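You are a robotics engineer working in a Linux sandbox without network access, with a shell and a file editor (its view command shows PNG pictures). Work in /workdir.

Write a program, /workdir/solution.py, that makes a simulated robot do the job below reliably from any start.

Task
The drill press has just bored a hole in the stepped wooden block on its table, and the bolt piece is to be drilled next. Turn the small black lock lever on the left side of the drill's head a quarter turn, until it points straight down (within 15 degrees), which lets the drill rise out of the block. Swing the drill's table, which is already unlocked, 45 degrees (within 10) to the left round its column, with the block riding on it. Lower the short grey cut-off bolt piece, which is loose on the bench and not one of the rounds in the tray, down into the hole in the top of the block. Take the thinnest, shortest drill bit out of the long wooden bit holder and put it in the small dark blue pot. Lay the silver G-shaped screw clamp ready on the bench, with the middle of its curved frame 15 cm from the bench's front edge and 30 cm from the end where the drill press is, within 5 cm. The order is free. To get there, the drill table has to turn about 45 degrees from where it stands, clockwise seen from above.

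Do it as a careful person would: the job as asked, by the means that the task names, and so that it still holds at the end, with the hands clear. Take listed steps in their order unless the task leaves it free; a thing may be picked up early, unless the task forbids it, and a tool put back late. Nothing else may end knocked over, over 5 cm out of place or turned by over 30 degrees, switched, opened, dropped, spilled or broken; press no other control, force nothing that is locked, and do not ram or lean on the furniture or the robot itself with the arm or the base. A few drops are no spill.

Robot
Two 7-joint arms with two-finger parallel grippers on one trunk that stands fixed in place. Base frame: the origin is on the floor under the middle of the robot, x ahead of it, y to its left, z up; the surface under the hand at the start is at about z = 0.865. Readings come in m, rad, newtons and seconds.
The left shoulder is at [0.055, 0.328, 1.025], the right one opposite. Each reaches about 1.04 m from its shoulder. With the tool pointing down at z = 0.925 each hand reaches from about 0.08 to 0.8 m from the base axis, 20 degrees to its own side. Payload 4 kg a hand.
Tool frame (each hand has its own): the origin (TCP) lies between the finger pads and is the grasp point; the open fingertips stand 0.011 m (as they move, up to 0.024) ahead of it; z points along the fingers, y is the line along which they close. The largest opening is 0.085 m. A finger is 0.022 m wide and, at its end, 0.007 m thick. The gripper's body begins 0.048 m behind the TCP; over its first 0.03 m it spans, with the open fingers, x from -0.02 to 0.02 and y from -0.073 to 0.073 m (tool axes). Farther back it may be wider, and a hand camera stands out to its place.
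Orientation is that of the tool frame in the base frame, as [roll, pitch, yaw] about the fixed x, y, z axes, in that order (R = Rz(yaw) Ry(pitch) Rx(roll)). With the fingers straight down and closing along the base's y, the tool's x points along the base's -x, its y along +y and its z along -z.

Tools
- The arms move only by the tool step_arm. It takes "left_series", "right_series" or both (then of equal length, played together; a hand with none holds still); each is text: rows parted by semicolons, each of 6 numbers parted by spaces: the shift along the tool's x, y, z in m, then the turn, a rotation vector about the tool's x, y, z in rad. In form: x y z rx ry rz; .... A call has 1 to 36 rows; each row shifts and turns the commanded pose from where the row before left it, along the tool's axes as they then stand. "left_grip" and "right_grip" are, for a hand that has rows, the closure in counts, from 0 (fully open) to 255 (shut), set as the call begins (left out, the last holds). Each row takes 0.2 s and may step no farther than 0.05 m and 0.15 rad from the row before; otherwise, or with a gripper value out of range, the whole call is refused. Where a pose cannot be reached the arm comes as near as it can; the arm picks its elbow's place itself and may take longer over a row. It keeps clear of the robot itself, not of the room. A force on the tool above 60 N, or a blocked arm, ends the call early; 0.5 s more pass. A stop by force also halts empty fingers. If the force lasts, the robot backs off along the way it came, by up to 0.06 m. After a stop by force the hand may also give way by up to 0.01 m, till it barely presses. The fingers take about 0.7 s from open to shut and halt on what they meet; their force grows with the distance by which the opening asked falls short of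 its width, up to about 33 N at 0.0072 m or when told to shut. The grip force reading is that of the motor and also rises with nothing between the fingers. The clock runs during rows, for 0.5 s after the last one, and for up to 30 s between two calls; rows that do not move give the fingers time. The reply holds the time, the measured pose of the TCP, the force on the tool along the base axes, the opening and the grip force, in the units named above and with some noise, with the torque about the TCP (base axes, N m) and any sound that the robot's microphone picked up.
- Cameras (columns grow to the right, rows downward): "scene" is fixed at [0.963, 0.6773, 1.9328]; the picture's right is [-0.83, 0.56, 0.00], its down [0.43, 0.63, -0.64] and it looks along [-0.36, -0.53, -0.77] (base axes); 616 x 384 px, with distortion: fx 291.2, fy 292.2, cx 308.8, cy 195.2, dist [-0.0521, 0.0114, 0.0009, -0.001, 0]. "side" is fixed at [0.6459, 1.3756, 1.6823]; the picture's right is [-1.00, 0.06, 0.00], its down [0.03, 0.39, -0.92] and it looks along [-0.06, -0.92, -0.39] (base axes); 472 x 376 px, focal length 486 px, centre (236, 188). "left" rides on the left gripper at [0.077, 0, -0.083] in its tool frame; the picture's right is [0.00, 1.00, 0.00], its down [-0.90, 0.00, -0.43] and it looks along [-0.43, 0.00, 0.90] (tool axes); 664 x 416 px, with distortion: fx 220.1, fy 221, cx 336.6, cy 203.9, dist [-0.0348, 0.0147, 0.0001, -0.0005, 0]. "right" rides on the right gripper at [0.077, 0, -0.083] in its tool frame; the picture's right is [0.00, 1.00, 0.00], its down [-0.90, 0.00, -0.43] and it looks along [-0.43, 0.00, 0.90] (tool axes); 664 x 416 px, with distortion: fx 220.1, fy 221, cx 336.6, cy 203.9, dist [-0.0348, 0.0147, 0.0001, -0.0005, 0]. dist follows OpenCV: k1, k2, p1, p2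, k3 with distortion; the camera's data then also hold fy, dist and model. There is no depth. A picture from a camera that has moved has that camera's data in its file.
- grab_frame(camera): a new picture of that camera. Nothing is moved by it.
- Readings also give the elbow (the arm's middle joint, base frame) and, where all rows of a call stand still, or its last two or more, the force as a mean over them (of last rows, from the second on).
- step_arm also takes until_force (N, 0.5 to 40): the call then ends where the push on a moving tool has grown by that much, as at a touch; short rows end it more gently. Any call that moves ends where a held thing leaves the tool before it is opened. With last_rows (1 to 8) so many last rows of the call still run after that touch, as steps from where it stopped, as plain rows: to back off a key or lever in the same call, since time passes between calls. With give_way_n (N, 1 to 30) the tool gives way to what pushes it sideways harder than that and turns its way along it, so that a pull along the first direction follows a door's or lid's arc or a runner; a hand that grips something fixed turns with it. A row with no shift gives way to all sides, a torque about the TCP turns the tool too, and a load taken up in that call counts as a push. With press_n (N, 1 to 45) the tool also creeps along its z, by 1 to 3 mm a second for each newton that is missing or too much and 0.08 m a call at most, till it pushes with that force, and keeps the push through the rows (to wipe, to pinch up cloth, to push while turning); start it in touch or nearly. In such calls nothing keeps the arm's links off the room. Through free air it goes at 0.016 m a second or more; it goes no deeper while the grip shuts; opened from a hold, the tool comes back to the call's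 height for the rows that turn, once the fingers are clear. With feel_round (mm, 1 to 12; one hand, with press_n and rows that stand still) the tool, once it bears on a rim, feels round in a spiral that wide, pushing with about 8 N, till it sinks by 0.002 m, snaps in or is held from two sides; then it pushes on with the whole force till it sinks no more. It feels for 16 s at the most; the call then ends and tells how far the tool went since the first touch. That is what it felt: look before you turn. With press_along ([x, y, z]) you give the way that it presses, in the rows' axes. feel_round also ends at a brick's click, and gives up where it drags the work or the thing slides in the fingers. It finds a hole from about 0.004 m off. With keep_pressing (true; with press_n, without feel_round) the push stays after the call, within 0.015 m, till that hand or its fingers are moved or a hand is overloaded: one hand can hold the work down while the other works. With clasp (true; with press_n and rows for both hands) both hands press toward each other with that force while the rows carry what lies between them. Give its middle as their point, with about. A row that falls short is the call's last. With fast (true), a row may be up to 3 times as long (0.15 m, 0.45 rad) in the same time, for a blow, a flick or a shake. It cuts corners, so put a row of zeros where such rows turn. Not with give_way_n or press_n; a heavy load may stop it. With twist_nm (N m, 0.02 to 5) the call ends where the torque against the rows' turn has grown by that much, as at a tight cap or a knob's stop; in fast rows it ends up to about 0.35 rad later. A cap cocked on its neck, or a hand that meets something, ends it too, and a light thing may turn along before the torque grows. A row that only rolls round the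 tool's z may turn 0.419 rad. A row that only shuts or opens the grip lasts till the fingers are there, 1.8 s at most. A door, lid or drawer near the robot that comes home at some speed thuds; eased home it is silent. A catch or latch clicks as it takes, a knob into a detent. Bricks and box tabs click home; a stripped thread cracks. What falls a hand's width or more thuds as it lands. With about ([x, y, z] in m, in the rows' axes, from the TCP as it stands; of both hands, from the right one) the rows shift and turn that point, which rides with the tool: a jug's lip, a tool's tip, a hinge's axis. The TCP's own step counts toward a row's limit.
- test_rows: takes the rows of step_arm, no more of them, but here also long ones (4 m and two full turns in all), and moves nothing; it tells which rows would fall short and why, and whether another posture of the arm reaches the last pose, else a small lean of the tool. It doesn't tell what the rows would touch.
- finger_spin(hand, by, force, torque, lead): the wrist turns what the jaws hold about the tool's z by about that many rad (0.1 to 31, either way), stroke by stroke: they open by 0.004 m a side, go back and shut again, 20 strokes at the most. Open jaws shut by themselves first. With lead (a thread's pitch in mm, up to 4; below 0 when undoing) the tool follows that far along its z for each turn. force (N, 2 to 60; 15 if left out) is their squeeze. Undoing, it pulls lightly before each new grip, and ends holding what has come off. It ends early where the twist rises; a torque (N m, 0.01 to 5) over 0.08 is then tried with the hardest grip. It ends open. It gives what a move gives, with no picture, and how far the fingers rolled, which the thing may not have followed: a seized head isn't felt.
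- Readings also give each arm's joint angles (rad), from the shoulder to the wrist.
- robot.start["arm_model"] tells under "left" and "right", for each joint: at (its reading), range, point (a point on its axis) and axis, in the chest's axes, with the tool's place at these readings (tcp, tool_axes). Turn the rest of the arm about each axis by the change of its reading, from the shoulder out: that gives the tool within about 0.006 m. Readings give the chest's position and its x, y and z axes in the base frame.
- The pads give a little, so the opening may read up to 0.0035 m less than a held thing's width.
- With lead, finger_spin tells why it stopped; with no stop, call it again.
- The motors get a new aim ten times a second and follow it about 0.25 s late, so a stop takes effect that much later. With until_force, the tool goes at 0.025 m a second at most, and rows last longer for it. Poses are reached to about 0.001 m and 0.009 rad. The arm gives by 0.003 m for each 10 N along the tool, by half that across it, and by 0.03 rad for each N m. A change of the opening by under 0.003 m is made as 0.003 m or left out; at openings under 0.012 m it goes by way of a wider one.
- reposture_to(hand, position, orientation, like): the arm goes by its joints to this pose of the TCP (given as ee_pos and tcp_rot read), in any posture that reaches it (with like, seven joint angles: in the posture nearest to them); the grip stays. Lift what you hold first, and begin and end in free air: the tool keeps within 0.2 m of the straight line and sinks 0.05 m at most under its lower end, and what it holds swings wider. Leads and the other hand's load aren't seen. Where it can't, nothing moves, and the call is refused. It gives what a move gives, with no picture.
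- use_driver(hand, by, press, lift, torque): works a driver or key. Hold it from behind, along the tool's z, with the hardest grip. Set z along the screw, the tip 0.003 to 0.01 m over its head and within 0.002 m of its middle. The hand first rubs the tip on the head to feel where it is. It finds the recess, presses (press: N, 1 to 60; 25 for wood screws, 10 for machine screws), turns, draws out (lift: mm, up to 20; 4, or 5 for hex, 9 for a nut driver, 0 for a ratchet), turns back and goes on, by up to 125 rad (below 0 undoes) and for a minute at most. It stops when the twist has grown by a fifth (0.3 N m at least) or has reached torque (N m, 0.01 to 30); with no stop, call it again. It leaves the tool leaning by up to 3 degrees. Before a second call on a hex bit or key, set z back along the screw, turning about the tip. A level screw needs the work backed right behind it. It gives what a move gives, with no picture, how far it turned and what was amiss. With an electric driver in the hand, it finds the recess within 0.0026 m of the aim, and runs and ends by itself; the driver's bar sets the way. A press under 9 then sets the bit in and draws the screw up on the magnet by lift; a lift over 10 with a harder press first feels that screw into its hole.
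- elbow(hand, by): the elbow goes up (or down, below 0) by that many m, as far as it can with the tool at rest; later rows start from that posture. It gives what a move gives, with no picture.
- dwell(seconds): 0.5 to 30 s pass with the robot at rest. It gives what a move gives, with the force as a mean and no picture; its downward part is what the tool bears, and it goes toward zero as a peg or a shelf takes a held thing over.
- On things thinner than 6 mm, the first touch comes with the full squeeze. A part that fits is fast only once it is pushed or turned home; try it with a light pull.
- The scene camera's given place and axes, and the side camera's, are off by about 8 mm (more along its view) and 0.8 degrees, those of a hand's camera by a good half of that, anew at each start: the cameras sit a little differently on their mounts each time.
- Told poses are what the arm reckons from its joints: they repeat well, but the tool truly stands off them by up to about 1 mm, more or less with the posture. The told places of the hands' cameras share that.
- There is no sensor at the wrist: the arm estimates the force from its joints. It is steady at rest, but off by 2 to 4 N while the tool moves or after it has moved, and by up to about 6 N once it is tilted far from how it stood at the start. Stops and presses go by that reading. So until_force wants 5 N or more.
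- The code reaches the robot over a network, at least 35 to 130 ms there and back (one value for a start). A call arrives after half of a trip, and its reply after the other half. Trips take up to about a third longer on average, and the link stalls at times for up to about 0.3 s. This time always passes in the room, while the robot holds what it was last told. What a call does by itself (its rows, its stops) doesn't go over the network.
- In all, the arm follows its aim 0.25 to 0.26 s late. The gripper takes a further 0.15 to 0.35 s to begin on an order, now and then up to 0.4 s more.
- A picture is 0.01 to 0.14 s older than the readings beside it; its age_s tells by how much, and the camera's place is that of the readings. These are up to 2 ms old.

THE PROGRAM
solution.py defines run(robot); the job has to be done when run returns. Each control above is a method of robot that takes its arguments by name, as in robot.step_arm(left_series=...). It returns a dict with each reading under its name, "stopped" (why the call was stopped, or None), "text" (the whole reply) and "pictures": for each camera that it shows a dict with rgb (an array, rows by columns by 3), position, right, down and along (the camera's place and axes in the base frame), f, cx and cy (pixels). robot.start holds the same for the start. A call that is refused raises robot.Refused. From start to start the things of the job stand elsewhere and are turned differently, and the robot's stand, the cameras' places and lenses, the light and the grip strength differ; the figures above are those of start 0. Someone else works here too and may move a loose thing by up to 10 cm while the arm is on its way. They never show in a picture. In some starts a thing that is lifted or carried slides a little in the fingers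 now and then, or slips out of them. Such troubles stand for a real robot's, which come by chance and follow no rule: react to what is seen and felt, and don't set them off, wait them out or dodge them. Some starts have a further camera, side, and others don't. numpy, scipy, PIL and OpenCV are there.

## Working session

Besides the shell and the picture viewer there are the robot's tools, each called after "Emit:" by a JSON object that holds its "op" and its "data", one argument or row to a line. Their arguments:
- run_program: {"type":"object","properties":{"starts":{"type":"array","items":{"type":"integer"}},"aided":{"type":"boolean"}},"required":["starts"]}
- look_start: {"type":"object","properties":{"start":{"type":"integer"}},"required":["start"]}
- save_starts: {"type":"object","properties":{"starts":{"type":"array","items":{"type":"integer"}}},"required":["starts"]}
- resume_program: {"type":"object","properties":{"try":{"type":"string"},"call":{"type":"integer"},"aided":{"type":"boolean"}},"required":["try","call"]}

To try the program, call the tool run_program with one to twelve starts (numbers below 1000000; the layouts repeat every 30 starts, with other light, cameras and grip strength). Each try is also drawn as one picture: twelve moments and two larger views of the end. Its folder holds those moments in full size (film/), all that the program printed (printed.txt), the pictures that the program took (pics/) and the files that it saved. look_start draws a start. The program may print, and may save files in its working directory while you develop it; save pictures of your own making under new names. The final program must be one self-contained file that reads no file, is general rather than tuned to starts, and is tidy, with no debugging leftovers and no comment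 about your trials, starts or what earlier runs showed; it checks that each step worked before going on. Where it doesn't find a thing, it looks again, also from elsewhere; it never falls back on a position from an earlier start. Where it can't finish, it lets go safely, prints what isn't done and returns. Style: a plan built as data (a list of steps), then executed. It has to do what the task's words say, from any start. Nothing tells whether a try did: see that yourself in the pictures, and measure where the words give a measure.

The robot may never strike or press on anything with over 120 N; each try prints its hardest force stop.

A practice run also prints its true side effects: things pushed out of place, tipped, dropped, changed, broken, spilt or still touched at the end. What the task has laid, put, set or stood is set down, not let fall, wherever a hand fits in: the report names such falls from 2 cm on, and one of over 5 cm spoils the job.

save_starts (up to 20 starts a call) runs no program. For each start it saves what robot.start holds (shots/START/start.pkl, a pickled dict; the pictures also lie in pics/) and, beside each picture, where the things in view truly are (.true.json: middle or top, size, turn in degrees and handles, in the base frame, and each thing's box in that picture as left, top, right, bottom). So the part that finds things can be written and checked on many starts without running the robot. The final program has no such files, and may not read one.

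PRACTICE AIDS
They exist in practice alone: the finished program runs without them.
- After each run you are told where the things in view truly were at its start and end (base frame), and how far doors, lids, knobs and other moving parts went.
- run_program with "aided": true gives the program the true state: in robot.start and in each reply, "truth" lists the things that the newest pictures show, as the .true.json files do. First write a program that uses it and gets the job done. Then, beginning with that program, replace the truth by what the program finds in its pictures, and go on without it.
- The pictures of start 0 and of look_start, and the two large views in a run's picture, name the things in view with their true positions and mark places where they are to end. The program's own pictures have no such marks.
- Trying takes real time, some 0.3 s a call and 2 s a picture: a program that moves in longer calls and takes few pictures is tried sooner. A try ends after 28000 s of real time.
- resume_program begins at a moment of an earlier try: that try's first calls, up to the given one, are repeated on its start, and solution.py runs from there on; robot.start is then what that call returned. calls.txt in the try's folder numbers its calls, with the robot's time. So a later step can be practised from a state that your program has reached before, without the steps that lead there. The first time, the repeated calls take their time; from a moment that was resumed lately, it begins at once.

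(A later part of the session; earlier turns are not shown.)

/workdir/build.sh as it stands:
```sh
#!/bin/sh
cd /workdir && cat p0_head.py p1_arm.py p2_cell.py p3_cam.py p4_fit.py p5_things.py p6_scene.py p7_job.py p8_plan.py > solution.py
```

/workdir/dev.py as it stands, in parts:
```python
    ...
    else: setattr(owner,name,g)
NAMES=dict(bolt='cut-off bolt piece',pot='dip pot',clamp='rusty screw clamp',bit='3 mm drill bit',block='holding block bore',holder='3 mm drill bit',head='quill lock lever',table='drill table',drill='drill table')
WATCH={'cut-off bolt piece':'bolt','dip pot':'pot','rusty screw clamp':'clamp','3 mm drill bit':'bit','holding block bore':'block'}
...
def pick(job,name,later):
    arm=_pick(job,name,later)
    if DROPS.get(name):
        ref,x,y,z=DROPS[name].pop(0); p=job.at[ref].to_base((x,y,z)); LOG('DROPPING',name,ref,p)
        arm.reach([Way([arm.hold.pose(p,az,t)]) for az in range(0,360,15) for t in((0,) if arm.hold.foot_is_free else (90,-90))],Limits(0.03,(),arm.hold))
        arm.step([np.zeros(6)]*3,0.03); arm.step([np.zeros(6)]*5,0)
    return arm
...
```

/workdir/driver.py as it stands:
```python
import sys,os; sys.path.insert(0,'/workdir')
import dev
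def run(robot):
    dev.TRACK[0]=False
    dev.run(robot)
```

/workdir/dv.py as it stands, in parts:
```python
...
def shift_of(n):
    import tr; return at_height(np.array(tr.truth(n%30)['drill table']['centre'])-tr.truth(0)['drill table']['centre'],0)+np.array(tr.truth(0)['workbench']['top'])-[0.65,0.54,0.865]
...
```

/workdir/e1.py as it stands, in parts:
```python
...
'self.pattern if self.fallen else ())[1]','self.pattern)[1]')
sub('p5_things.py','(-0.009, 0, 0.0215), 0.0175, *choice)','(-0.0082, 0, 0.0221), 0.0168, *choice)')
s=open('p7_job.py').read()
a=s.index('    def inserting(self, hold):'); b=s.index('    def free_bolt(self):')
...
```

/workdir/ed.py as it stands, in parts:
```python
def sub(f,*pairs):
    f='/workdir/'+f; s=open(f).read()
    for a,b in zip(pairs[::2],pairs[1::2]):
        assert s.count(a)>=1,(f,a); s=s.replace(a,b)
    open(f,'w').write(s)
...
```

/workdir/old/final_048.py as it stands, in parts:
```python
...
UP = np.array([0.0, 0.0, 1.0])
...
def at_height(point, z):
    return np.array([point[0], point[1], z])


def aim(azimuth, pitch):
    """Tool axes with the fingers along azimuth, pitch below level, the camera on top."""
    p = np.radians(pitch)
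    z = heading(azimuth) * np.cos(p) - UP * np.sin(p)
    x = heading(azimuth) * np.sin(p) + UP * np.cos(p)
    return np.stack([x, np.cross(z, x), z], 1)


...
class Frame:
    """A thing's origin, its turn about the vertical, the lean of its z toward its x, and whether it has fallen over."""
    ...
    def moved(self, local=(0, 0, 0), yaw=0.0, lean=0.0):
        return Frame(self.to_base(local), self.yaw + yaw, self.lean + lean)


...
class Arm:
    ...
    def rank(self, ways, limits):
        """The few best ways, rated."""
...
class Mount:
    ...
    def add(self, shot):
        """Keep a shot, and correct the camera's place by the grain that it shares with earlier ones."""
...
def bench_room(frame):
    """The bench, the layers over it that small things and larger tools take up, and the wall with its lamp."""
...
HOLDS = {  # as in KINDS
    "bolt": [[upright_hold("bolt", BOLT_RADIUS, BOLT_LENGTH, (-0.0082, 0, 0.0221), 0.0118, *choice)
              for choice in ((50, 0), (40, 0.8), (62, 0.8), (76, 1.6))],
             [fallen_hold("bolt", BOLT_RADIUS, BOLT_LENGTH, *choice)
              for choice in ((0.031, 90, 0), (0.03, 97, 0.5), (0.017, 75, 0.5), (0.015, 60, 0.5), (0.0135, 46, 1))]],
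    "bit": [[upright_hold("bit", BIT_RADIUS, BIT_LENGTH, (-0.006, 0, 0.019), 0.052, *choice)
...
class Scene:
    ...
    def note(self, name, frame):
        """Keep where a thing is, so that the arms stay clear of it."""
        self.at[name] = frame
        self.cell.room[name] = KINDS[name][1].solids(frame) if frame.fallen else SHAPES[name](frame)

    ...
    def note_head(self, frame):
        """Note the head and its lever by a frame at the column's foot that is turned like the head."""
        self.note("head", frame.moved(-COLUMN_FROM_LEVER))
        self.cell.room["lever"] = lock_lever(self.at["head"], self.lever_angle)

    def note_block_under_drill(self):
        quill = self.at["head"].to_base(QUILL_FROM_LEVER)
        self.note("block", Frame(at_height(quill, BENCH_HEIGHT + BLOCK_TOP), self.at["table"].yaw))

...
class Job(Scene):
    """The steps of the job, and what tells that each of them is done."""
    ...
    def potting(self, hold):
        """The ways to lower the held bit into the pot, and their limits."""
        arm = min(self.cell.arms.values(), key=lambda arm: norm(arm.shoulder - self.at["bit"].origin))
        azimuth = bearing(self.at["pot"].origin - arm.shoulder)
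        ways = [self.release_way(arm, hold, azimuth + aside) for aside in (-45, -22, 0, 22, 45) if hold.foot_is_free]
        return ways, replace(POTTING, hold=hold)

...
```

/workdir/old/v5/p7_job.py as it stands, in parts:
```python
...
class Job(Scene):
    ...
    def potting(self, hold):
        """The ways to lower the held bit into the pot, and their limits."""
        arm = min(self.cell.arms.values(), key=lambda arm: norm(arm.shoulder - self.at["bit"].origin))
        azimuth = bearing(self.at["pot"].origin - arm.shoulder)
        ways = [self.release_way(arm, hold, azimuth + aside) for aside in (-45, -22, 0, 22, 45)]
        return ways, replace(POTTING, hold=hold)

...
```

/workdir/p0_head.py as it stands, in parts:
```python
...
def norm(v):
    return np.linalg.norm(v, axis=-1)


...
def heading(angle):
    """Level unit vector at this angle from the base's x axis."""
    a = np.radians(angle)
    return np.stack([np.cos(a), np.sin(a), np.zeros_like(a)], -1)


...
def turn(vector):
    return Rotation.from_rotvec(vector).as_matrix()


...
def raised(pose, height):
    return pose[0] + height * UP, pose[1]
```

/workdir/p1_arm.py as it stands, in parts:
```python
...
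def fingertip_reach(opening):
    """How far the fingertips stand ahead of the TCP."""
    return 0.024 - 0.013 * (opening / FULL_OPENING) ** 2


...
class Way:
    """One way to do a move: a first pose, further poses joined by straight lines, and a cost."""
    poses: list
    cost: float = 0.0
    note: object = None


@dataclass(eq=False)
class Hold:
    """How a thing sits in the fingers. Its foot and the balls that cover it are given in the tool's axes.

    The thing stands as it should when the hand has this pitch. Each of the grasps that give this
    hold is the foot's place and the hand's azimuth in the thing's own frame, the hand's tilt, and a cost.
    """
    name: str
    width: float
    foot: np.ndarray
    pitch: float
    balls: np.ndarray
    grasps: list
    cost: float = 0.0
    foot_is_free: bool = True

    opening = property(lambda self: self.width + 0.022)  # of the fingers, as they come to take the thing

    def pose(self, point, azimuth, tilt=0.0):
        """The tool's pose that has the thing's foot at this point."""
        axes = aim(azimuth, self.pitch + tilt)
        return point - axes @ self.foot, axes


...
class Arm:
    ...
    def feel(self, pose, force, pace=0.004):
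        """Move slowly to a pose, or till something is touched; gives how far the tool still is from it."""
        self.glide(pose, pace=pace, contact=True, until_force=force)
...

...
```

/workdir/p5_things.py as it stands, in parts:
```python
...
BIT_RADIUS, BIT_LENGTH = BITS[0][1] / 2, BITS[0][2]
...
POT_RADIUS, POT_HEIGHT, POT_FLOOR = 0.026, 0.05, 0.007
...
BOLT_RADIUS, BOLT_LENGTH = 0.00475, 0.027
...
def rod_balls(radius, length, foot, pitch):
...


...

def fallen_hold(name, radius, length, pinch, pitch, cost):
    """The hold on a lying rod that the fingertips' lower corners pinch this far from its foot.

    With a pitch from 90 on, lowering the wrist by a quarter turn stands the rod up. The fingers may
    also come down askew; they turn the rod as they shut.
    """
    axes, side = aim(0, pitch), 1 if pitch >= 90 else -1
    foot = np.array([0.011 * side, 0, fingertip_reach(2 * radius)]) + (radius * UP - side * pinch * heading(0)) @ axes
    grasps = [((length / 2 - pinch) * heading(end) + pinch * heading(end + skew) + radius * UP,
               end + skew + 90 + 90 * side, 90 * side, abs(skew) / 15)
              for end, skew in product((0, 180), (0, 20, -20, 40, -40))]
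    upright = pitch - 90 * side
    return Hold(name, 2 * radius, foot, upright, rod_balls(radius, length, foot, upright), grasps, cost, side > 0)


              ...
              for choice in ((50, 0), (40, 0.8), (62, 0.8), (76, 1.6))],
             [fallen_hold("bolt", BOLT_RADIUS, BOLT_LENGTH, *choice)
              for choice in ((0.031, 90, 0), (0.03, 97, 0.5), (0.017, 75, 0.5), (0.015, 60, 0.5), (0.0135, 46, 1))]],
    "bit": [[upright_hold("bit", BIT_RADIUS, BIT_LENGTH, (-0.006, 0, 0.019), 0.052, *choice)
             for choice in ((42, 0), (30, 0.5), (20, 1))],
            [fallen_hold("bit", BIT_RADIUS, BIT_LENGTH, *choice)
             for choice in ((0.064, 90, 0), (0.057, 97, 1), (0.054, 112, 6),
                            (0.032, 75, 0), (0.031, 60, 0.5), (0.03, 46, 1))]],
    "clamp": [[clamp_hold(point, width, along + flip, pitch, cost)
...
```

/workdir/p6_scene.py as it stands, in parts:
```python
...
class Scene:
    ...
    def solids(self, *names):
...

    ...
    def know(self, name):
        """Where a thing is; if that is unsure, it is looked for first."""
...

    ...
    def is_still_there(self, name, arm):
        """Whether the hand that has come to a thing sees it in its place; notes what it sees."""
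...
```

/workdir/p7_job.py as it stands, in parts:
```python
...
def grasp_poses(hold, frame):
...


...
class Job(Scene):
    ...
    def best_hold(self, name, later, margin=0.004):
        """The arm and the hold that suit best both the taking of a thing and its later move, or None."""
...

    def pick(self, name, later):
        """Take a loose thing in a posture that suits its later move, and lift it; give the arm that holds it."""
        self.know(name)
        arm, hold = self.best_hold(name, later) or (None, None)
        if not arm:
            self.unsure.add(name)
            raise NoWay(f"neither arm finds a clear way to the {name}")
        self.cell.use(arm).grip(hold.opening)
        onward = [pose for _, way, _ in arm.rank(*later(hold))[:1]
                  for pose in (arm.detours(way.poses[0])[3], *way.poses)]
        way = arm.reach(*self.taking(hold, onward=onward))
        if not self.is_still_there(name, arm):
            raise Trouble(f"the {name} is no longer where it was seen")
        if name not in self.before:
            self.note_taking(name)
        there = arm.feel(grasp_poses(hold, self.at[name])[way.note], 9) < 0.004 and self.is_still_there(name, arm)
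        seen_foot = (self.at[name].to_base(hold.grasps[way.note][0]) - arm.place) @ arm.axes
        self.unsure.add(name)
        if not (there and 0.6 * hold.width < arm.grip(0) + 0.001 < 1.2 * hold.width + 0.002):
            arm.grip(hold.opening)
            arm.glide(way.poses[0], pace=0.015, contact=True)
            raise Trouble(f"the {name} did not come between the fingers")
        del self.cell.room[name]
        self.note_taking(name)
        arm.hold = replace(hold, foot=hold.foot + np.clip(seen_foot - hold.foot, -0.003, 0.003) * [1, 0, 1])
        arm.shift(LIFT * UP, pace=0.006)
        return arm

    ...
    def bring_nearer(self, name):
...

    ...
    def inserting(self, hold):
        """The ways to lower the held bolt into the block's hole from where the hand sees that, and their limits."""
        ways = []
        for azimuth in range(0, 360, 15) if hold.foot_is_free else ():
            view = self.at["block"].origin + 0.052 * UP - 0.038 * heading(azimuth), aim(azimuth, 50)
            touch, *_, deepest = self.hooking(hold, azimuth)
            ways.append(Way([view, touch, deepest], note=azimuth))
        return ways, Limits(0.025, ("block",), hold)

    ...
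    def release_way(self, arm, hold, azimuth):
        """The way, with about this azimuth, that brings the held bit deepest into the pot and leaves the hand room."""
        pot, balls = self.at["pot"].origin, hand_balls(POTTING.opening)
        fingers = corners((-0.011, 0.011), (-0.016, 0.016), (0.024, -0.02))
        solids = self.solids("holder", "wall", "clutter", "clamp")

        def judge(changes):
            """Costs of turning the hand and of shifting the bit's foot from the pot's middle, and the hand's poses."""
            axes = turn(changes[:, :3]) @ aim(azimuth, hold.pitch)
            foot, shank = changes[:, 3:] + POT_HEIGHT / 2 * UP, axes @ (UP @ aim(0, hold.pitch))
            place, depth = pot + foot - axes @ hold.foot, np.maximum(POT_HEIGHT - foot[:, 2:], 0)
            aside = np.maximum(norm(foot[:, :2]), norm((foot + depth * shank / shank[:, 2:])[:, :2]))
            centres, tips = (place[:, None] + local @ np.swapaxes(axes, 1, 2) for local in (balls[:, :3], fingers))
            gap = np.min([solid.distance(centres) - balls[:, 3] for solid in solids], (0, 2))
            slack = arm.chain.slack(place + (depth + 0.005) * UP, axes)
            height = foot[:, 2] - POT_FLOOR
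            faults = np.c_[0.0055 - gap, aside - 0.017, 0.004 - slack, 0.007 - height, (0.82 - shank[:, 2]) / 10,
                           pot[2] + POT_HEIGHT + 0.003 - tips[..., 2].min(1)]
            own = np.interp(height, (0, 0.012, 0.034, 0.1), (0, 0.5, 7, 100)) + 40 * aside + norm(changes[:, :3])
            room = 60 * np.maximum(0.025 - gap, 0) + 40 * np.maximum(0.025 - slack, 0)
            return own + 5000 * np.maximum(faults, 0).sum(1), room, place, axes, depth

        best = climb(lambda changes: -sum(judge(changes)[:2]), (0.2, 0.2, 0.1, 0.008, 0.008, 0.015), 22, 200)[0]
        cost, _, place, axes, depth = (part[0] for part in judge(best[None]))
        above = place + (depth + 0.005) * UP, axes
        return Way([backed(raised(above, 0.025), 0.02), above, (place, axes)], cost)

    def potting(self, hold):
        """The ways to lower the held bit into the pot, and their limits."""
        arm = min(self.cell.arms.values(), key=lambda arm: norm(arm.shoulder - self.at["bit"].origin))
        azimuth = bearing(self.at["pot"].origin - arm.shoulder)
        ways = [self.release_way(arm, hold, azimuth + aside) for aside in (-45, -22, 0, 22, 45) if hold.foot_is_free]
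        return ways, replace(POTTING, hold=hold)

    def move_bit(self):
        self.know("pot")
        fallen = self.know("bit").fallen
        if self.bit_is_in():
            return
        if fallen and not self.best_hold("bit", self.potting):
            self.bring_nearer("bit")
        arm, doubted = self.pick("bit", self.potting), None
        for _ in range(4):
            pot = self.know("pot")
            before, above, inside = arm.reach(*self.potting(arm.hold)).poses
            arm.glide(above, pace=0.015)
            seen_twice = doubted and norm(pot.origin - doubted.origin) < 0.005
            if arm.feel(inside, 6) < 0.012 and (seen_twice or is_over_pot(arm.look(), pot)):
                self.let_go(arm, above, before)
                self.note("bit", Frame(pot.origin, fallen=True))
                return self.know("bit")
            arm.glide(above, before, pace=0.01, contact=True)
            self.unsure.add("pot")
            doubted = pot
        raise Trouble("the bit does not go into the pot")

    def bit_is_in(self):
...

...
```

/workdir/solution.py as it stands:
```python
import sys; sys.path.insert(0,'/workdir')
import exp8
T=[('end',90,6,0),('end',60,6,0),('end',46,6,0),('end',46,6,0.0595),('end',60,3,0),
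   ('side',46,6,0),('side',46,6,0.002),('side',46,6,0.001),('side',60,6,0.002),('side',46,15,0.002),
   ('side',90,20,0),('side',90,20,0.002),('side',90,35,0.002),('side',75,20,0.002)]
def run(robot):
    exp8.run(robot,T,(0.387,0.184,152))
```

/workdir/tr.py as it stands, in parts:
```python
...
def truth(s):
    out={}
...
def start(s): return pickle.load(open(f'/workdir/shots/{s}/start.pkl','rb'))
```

```bash
cd /workdir && cat ed.py; grep -n "foot_is_free" p*.py dev.py t*.py fake.py | cut -c1-120; python - <<'EOF'
from ed import sub
sub('p1_arm.py','''    cost: float = 0.0
    foot_is_free: bool = True

''','''    cost: float = 0.0

''','''    opening = property(lambda self: self.width + 0.022)  # of the fingers, as they come to take the thing
''','''    opening = property(lambda self: self.width + 0.022)  # of the fingers, as they come to take the thing
    can_stand = property(lambda self: self.pitch >= 0)  # whether the hand stays over the thing's foot when it stands
''')
sub('p5_things.py','''def fallen_hold(name, radius, length, pinch, pitch, cost):
    """The hold on a lying rod that the fingertips' lower corners pinch this far from its foot.

    With a pitch from 90 on, lowering the wrist by a quarter turn stands the rod up. The fingers may
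    also come down askew; they turn the rod as they shut.
    """
    axes, side = aim(0, pitch), 1 if pitch >= 90 else -1
    foot = np.array([0.011 * side, 0, fingertip_reach(2 * radius)]) + (radius * UP - side * pinch * heading(0)) @ axes
    grasps = [((length / 2 - pinch) * heading(end) + pinch * heading(end + skew) + radius * UP,
               end + skew + 90 + 90 * side, 90 * side, abs(skew) / 15)
              for end, skew in product((0, 180), (0, 20, -20, 40, -40))]
    upright = pitch - 90 * side
    return Hold(name, 2 * radius, foot, upright, rod_balls(radius, length, foot, upright), grasps, cost, side > 0)
''','''def fallen_hold(name, radius, length, skews, pinch, pitch, cost):
    """The hold on a lying rod that the fingertips' lower corners pinch this far from its nearer end, the foot.

    Lowering the wrist raises the rod toward upright. The fingers may come down askew; they turn the rod as they shut.
    """
    corner = np.array([0.011 if pitch >= 90 else -0.011, 0, fingertip_reach(2 * radius)])
    foot = corner + (radius * UP - pinch * heading(0)) @ aim(0, pitch)
    grasps = [((length / 2 - pinch) * heading(end) + pinch * heading(end + skew) + radius * UP,
               end + skew + 180, 90, abs(skew) / 15) for end, skew in product((0, 180), skews)]
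    return Hold(name, 2 * radius, foot, pitch - 90, rod_balls(radius, length, foot, pitch - 90), grasps, cost)
''','''             [fallen_hold("bolt", BOLT_RADIUS, BOLT_LENGTH, *choice)
              for choice in ((0.031, 90, 0), (0.03, 97, 0.5), (0.017, 75, 0.5), (0.015, 60, 0.5), (0.0135, 46, 1))]],''',
'''             [fallen_hold("bolt", BOLT_RADIUS, BOLT_LENGTH, (0, 20, -20, 40, -40), *choice)
              for choice in ((0.031, 90, 0), (0.03, 97, 0.5), (0.01, 75, 0.5), (0.012, 60, 0.5), (0.0135, 46, 1))]],''',
'''            [fallen_hold("bit", BIT_RADIUS, BIT_LENGTH, *choice)
             for choice in ((0.064, 90, 0), (0.057, 97, 1), (0.054, 112, 6),
                            (0.032, 75, 0), (0.031, 60, 0.5), (0.03, 46, 1))]],''',
'''            [fallen_hold("bit", BIT_RADIUS, BIT_LENGTH, (0, 10, -10, 20, -20), 0.033, pitch, 0)
             for pitch in (56, 46, 38)]],''')
sub('p7_job.py','''if hold.foot_is_free else ():''','''if hold.can_stand else ():''',
'''        there = arm.feel(grasp_poses(hold, self.at[name])[way.note], 9) < 0.004 and self.is_still_there(name, arm)
''','''        there = arm.feel(grasp_poses(hold, self.at[name])[way.note], 9) < 0.004 and self.is_still_there(name, arm)
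        if there and self.at[name].fallen:  # only fingertips that touch the ground get under the middle of a lying rod
            arm.feel(raised((arm.place, arm.axes), -0.005), 6, 0.001)
''',
'''        solids = self.solids("holder", "wall", "clutter", "clamp")

        def judge(changes):
            """Costs of turning the hand and of shifting the bit's foot from the pot's middle, and the hand's poses."""
            axes = turn(changes[:, :3]) @ aim(azimuth, hold.pitch)
''','''        solids = self.solids("holder", "wall", "clutter", "clamp")
        pitch, least_rise = (hold.pitch, 0.82) if hold.can_stand else (22, 0.2)

        def judge(changes):
            """Costs of turning the hand and of shifting the bit's foot from the pot's middle, and the hand's poses."""
            axes = turn(changes[:, :3]) @ aim(azimuth, pitch)
''','''            aside = np.maximum(norm(foot[:, :2]), norm((foot + depth * shank / shank[:, 2:])[:, :2]))
''','''            at_rim, middle = foot + depth * shank / shank[:, 2:], foot + BIT_LENGTH / 2 * shank
            aside = np.maximum(norm(foot[:, :2]), norm(at_rim[:, :2]))
''','''            faults = np.c_[0.0055 - gap, aside - 0.017, 0.004 - slack, 0.007 - height, (0.82 - shank[:, 2]) / 10,
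                           pot[2] + POT_HEIGHT + 0.003 - tips[..., 2].min(1)]
''','''            faults = np.c_[0.0055 - gap, aside - 0.017, norm(middle[:, :2]) - 0.017, 0.004 - slack, 0.007 - height,
                           (least_rise - shank[:, 2]) / 10, pot[2] + POT_HEIGHT + 0.003 - tips[..., 2].min(1)]
''','''        ways = [self.release_way(arm, hold, azimuth + aside) for aside in (-45, -22, 0, 22, 45) if hold.foot_is_free]
''','''        ways = [self.release_way(arm, hold, azimuth + aside) for aside in (-45, -22, 0, 22, 45)]
''','''        fallen = self.know("bit").fallen
        if self.bit_is_in():
            return
        if fallen and not self.best_hold("bit", self.potting):
            self.bring_nearer("bit")
''','''        self.know("bit")
        if self.bit_is_in():
            return
''')
sub('dev.py','arm.hold.foot_is_free else (90,-90)','arm.hold.can_stand else (90,)')
EOF
cat fake.py | head -60; grep -n "def cheapest" -A36 p2_cell.py
```

```text
def sub(f,*pairs):
    f='/workdir/'+f; s=open(f).read()
    for a,b in zip(pairs[::2],pairs[1::2]):
        assert s.count(a)>=1,(f,a); s=s.replace(a,b)
    open(f,'w').write(s)
def between(f,a,b,new):
    f='/workdir/'+f; s=open(f).read(); i=s.index(a); j=s.index(b,i+1) if b else len(s)
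    open(f,'w').write(s[:i]+new+s[j:])
p1_arm.py:123:    foot_is_free: bool = True
p7_job.py:227:        for azimuth in range(0, 360, 15) if hold.foot_is_free else ():
p7_job.py:313:        ways = [self.release_way(arm, hold, azimuth + aside) for aside in (-45, -22, 0, 22, 45) if hold.fo
dev.py:114:        arm.reach([Way([arm.hold.pose(p,az,t)]) for az in range(0,360,15) for t in((0,) if arm.hold.foot_is_f
"""kinematic dry run of the plan"""
import sys,dev,dv,tr,os
from dev import *
class Fake:
    class Refused(Exception): pass
    def __init__(s,n):
        s.start=tr.start(n); s.r={k:v for k,v in s.start.items() if k not in('pictures','arm_model','truth')}; s.ch={h:Chain(s.start,h) for h in HANDS}
        s.width=0; s.rows=0; s.swings=0; s.job=None; s.gap=[]
        for h in HANDS: s.set(h,np.array(s.r[h+'_joint angles']))
    def set(s,h,q):
        p,_,R=s.ch[h].forward(q); s.r.update({h+'_joint angles':q,h+'_ee_pos':p[0,7],h+'_tcp_rot':Rotation.from_matrix(R[0]).as_euler('xyz')})
    def out(s): return dict(s.r,stopped=None)
    def dwell(s,seconds): return s.out()
    def reposture_to(s,hand,position,like,orientation): s.swings+=1; s.set(hand,np.array(like)); s.r['t']+=4; return s.out()
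    def step_arm(s,**a):
        h='left' if 'left_series' in a else 'right'; ch=s.ch[h]; q=np.array(s.r[h+'_joint angles'])[None]; p,_,R=ch.forward(q); p,R=p[0,7],R[0]
        for row in a[h+'_series'].split(';'):
            v=np.array(row.split(),float); assert norm(v[:3])<=0.05 and norm(v[3:])<=0.15
            p=p+R@v[:3]; R=R@turn(v[3:]); q,_=ch.solve(p[None],R[None],q,6); s.r['t']+=0.2
        s.set(h,q[0]); s.r['t']+=0.7
        if h+'_grip' in a: s.r[h+'_grip_width']=max(0.085*(1-a[h+'_grip']/255),s.width if a[h+'_grip']==255 else 0)
        return s.out()
def dry(n,moved=None):
    T=tr.truth(n); rob=Fake(n); sh=shift_of(n); B=Frame(np.array([0.2,-0.38,0.865])+sh)
    true={k:Frame(at_height(T[NAMES[k]]['centre'],0.865),T[NAMES[k]]['yaw']+90 if k=='clamp' else 0) for k in('bolt','pot','clamp')}
    for k,d in (moved or {}).items(): true[k]=Frame(B.to_base([d[0],d[1],0]),true[k].yaw+(d[2] if len(d)>2 else 0))
    true['holder']=B.moved((0.71,0.816,0),HY); true['drill']=B.moved((0.581,0.08,0))
    LOGF[0]='/tmp/fake%d.txt'%n; open(LOGF[0],'w').close()
    Arm.look=lambda self:None
    def find_bench(j):
        j.at['bench']=B; j.cell.room.update(bench_room(B),head=[Solid(B,(0.32,-0.1,0),(0.9,0.25,1))],holder=[Solid(B,(0.6,0.4,0),(0.9,1.0,0.15))])
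    Scene.find_bench=find_bench
    dv.fit=lambda shots,frame,*a,**k:(1.0,frame)
    dv.evidence=lambda shots,l,p:np.ones(p.shape[:-1])
    DRILL.candidates=lambda *a:[(1,true['drill'])]
    Scene.sightings=lambda j,name,*a:[(1,j.at[name] if name in j.at and name!='holder' else true[name])]
    Kind.recheck=lambda k,shot,f:f
    def sharp(shots,solids,screens=()):
        fr=sys._getframe(1); j=rob.job; f=solids[0].frame
        if fr.f_code.co_name=='see_bit': return 0 if j.at['bit'].fallen else 1
        if len(solids)==5: return -abs(f.yaw-5)
        if len(solids)==2: return -abs(f.lean-90-j.lever_angle)
        return -abs(f.yaw-j.at['table'].yaw)
    dv.sharpness=sharp; dv.is_over_pot=dv.shows_bit=dv.shows_bolt=lambda *a:True
    dv.collar_height=lambda *a:-0.057 if rob.job.lever_angle>80 else -0.09
    job=rob.job=Job(rob)
    def grip(self,o,g=GRIP):
        f=sys._getframe(1); rob.width={'turn_lever':0.0147,'pick':f.f_locals.get('hold') and f.f_locals['hold'].width}.get(f.f_code.co_name,0); return g(self,o)
    Arm.grip=grip
    def glide(self,*poses,f=GLIDE,**k):
        if k.get('until_force')==6 and sys._getframe(1).f_code.co_name=='hook_bolt': f(self,raised(poses[0],0.014),**k); return False
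        return f(self,*poses,**k)
    Arm.glide=glide
    def lg(arm,*gap,f=job.let_go):
        if arm.hold.name=='bit': job.zz='%.3f %s q4 %.2f'%(arm.foot[2]-0.872,azp(arm.axes),arm.q[3])
        f(arm,*gap)
    job.let_go=lg
    t=time.process_time(); undone=execute(dv.plan(job),job.recover)
    L=open(LOGF[0]).read().split('\n')
    print(n,moved or '','undone',undone,'t %.0f cpu %.0f calls %d swings %d'%(rob.r['t'],time.process_time()-t,CN[0],rob.swings),[l.split('best_hold ')[1].split(' cpu')[0].replace("'",'').replace(' ','') for l in L if 'best_hold' in l],'foot',getattr(job,'zz',None),flush=True); CN[0]=0
40:    def cheapest(self, plans):
41-        """The arm and the key of the plan that suit each other best, or None.
42-
43-        A plan lists pairs of ways and limits. While an arm holds something, the other one is not asked.
44-        """
45-        best, least = None, np.inf
46-        arms = sorted(self.arms.values(), key=lambda arm: arm in self.parked)
47-        arms = [arm for arm in arms if arm.hold] or arms
48-        for (key, plan), arm in product(plans.items(), arms):
49-            cost = 0.6 * (arm in self.parked)
50-            for ways, limits in plan:
51-                may_win = any(cost + way.cost < least for way in ways)
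52-                ranked = arm.rank(ways, replace(limits, alone=True)) if may_win else []
53-                cost += ranked[0][0] if ranked else np.inf
54-            if cost < least:
55-                best, least = (arm, key), cost
56-        return best
57-
58-    def choose(self, *plan):
59-        """Make room for the arm that suits a plan best, and give it."""
60-        best = self.cheapest({None: plan})
61-        if not best:
62-            raise NoWay("neither arm finds a clear way")
63-        return self.use(best[0])
64-
65-    def observe(self, *views):
66-        """A picture from each view that can be got to, by one hand if it can do them all."""
67-        best = self.cheapest({None: [(ways, VIEWING) for ways in views]})
68-        shots = []
69-        for ways in views:
70-            with suppress(NoWay):
71-                shots.append((self.use(best[0]) if best else self.choose((ways, VIEWING))).observe(ways))
72-        if not shots:
73-            raise NoWay("neither hand gets to a place to look from")
74-        return shots
```

```bash
cd /workdir && nproc; sed -n 60,80p fake.py; cat > t51.py <<'EOF'
import sys,importlib.util,tr
from dv import *
spec=importlib.util.spec_from_file_location('old','/workdir/old/final_048.py'); old=importlib.util.module_from_spec(spec); sys.modules['old']=old; spec.loader.exec_module(old)
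import dv
class R:
    def __init__(s,n): s.start=tr.start(n)
def mk(M,n):
    T=tr.truth(n); j=M.Job(R(n)); B=j.at['bench']=M.Frame(np.array([0.2,-0.38,0.865])+shift_of(n)); j.cell.room.update(M.bench_room(B)); d=B.moved((0.581,0.08,0))
    j.note('drill',d); j.note('table',d); j.note_head(d); j.note_block_under_drill(); j.note('holder',B.moved((0.71,0.816,0)))
    j.note('pot',M.Frame(at_height(T['dip pot']['centre'],0.865))); j.note('clamp',M.Frame(at_height(T['rusty screw clamp']['centre'],0.865),T['rusty screw clamp']['yaw']+90))
    j.at['bit']=j.at['holder']; j.cell.parked.add(j.cell.arms['right']); return j
def best(M,j,holds):
    out=[]
    for h in holds:
        ways,lim=j.potting(h); r=j.cell.arms['left'].rank(ways,replace(lim,alone=True))
        if not r: out.append('-'); continue
        p,ax=r[0][1].poses[-1]; foot=p+ax@h.foot; sh=ax@(UP@aim(0,h.pitch))
        out.append('%.1f h%.0f t%.0f'%(r[0][0],(foot[2]-0.872)*1e3,np.degrees(np.arccos(sh[2]))))
    return ' | '.join(out)
for n in map(int,sys.argv[1:]):
    a,b=mk(old,n),mk(dv,n)
    print(n,b.at['pot'].origin[:2].round(2),'OLD',best(old,a,old.HOLDS['bit'][0]),' NEW',best(dv,b,HOLDS['bit'][0]),' FALLEN',best(dv,b,HOLDS['bit'][1]),flush=True)
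EOF
export OMP_NUM_THREADS=1 OPENBLAS_NUM_THREADS=1; seq 0 29 | xargs -P 4 -n 8 python t51.py | sort -n
```

```text
2
    print(n,moved or '','undone',undone,'t %.0f cpu %.0f calls %d swings %d'%(rob.r['t'],time.process_time()-t,CN[0],rob.swings),[l.split('best_hold ')[1].split(' cpu')[0].replace("'",'').replace(' ','') for l in L if 'best_hold' in l],'foot',getattr(job,'zz',None),flush=True); CN[0]=0
GRIP=Arm.grip; GLIDE=Arm.glide; HY=0
if __name__=='__main__':
    import glob
    HY=float(os.environ.get('HY',0))
    for n in map(int,sys.argv[1:]): dry(n)
0 [0.85 0.05] OLD 0.9 h7 t0 | 1.1 h7 t0 | 1.0 h7 t2  NEW 0.9 h7 t0 | 1.1 h7 t0 | 1.0 h7 t2  FALLEN 6.9 h27 t53 | 8.3 h31 t60 | 10.5 h35 t68
1 [ 0.87 -0.11] OLD 0.9 h7 t3 | 0.8 h7 t0 | 1.0 h7 t2  NEW 0.9 h7 t3 | 0.8 h7 t0 | 1.0 h7 t2  FALLEN 6.8 h28 t55 | 8.3 h32 t63 | 10.5 h35 t68
2 [1.   0.13] OLD 1.3 h7 t11 | 1.2 h7 t7 | 1.4 h7 t2  NEW 1.3 h7 t11 | 1.2 h7 t7 | 1.4 h7 t2  FALLEN 7.3 h26 t51 | 8.7 h32 t63 | 10.8 h35 t68
3 [1.01 0.08] OLD 3.2 h10 t24 | 3.0 h7 t18 | 3.5 h9 t21  NEW 3.2 h9 t24 | 3.3 h11 t24 | -  FALLEN - | - | -
4 [ 0.98 -0.07] OLD 2.8 h12 t28 | 2.7 h7 t13 | 2.7 h7 t17  NEW 2.8 h11 t27 | 2.7 h7 t13 | 2.7 h7 t17  FALLEN - | - | -
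5 [0.88 0.26] OLD 0.9 h7 t0 | 1.0 h7 t0 | 0.9 h7 t2  NEW 0.9 h7 t0 | 1.0 h7 t0 | 0.9 h7 t2  FALLEN 6.9 h26 t51 | 8.3 h32 t62 | 10.5 h35 t68
6 [1.03 0.13] OLD 1.4 h7 t13 | 1.2 h7 t3 | 1.3 h7 t3  NEW 1.4 h7 t13 | 1.2 h7 t3 | 1.3 h7 t3  FALLEN 7.1 h27 t53 | 8.5 h31 t61 | 10.7 h35 t68
7 [1.   0.08] OLD 3.3 h12 t25 | 3.4 h12 t26 | 3.1 h9 t20  NEW 3.4 h11 t25 | 3.3 h11 t24 | 3.2 h9 t20  FALLEN - | - | -
8 [0.82 0.02] OLD 0.9 h7 t0 | 1.1 h7 t0 | 1.0 h7 t2  NEW 0.9 h7 t0 | 1.1 h7 t0 | 1.0 h7 t2  FALLEN 6.9 h27 t52 | 8.3 h31 t60 | 10.5 h35 t68
9 [1.02 0.12] OLD 1.3 h7 t12 | 1.0 h7 t2 | 1.2 h7 t2  NEW 1.3 h7 t12 | 1.0 h7 t2 | 1.2 h7 t2  FALLEN 7.0 h28 t55 | 8.5 h32 t61 | 10.6 h35 t68
10 [1.06 0.25] OLD 1.5 h7 t17 | 1.2 h7 t7 | 1.2 h7 t2  NEW 1.5 h7 t17 | 1.2 h7 t7 | 1.2 h7 t2  FALLEN 7.0 h26 t50 | 9.3 h31 t60 | 13.4 h36 t68
11 [ 0.87 -0.02] OLD 0.9 h7 t0 | 1.1 h7 t0 | 1.0 h7 t2  NEW 0.9 h7 t0 | 1.1 h7 t0 | 1.0 h7 t2  FALLEN 6.9 h28 t54 | 8.3 h31 t61 | 10.5 h35 t68
12 [0.68 0.19] OLD 1.1 h7 t0 | 0.9 h7 t0 | 1.0 h7 t2  NEW 1.1 h7 t0 | 0.9 h7 t0 | 1.0 h7 t2  FALLEN 6.9 h28 t55 | 8.4 h32 t63 | 10.6 h35 t68
13 [ 0.82 -0.09] OLD 0.9 h7 t0 | 1.1 h7 t0 | 1.0 h7 t2  NEW 0.9 h7 t0 | 1.1 h7 t0 | 1.0 h7 t2  FALLEN 6.9 h27 t53 | 8.4 h31 t61 | 10.6 h35 t68
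14 [0.81 0.14] OLD 0.8 h7 t0 | 0.9 h7 t0 | 0.9 h7 t2  NEW 0.8 h7 t0 | 0.9 h7 t0 | 0.9 h7 t2  FALLEN 6.8 h28 t54 | 8.3 h32 t63 | 10.5 h35 t68
15 [1.02 0.06] OLD 1.4 h7 t14 | 1.1 h7 t4 | 1.2 h7 t2  NEW 1.4 h7 t14 | 1.1 h7 t4 | 1.2 h7 t2  FALLEN 7.0 h28 t55 | 8.6 h32 t63 | 10.7 h35 t68
16 [0.71 0.23] OLD 1.1 h7 t0 | 0.9 h7 t0 | 1.0 h7 t2  NEW 1.1 h7 t0 | 0.9 h7 t0 | 1.0 h7 t2  FALLEN 6.9 h28 t54 | 8.4 h31 t60 | 10.6 h35 t68
17 [ 0.78 -0.07] OLD 0.8 h7 t0 | 0.8 h7 t0 | 0.9 h7 t2  NEW 0.8 h7 t0 | 0.8 h7 t0 | 0.9 h7 t2  FALLEN 6.8 h29 t56 | 8.3 h31 t61 | 10.5 h35 t68
18 [0.75 0.07] OLD 1.1 h7 t0 | 0.9 h7 t0 | 1.0 h7 t2  NEW 1.1 h7 t0 | 0.9 h7 t0 | 1.0 h7 t2  FALLEN 6.9 h26 t51 | 8.4 h31 t61 | 10.6 h35 t68
19 [0.77 0.21] OLD 1.0 h7 t0 | 0.9 h7 t0 | 1.0 h7 t2  NEW 1.0 h7 t0 | 0.9 h7 t0 | 1.0 h7 t2  FALLEN 6.9 h28 t55 | 8.3 h31 t60 | 10.5 h35 t68
20 [ 0.83 -0.1 ] OLD 0.9 h7 t0 | 1.1 h7 t0 | 1.0 h7 t2  NEW 0.9 h7 t0 | 1.1 h7 t0 | 1.0 h7 t2  FALLEN 6.9 h27 t53 | 8.4 h32 t63 | 10.6 h35 t68
21 [ 0.83 -0.13] OLD 0.9 h7 t0 | 1.2 h7 t0 | 1.0 h7 t2  NEW 0.9 h7 t0 | 1.2 h7 t0 | 1.0 h7 t2  FALLEN 6.9 h27 t52 | 8.4 h32 t62 | 10.6 h35 t68
22 [0.88 0.25] OLD 0.9 h7 t0 | 1.0 h7 t0 | 0.9 h7 t2  NEW 0.9 h7 t0 | 1.0 h7 t0 | 0.9 h7 t2  FALLEN 6.8 h27 t53 | 8.3 h31 t61 | 10.5 h35 t68
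23 [1.   0.08] OLD 11.8 h35 t27 | 10.2 h34 t11 | 11.7 h35 t18  NEW 10.7 h35 t12 | 9.8 h34 t12 | 11.7 h35 t18  FALLEN 101.2 h157 t36 | - | -
24 [0.82 0.09] OLD 0.9 h7 t0 | 1.0 h7 t0 | 0.9 h7 t2  NEW 0.9 h7 t0 | 1.0 h7 t0 | 0.9 h7 t2  FALLEN 6.8 h28 t55 | 8.3 h32 t61 | 10.5 h35 t68
25 [ 1.   -0.08] OLD 3.1 h10 t27 | 3.0 h10 t19 | 3.4 h11 t15  NEW 2.7 h12 t28 | 3.0 h10 t19 | 3.1 h12 t11  FALLEN 7.8 h26 t50 | 9.0 h31 t60 | 11.0 h35 t68
26 [1.01 0.07] OLD 9.3 h34 t13 | 9.6 h34 t13 | 16.2 h36 t18  NEW 9.5 h34 t12 | 9.6 h34 t12 | 15.6 h38 t17  FALLEN - | - | -
27 [0.83 0.1 ] OLD 0.8 h7 t0 | 0.8 h7 t0 | 0.9 h7 t2  NEW 0.8 h7 t0 | 0.8 h7 t0 | 0.9 h7 t2  FALLEN 6.8 h28 t55 | 8.3 h32 t62 | 10.5 h35 t68
28 [0.81 0.19] OLD 1.0 h7 t0 | 1.0 h7 t0 | 1.0 h7 t2  NEW 1.0 h7 t0 | 1.0 h7 t0 | 1.0 h7 t2  FALLEN 6.9 h26 t51 | 8.3 h31 t61 | 10.5 h35 t68
29 [ 0.95 -0.12] OLD 1.4 h7 t14 | 1.1 h7 t4 | 1.2 h7 t2  NEW 1.4 h7 t14 | 1.1 h7 t4 | 1.2 h7 t2  FALLEN 7.1 h26 t51 | 8.5 h31 t60 | 10.7 h35 t68
```

```bash
cd /workdir && cp driver.py solution.py && python - <<'EOF'
import json
D=[(-0.08,-0.05,0.04),(-0.10,-0.20,0.06),(-0.07,0.05,0.03),(-0.09,-0.12,0.08),(-0.08,-0.28,0.05),(-0.12,-0.02,0.05)]
json.dump([{"bit":[["holder",*d]],"only":["find","put"]} for d in D],open('drops.json','w'))
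EOF
```

```text
(no output)
```

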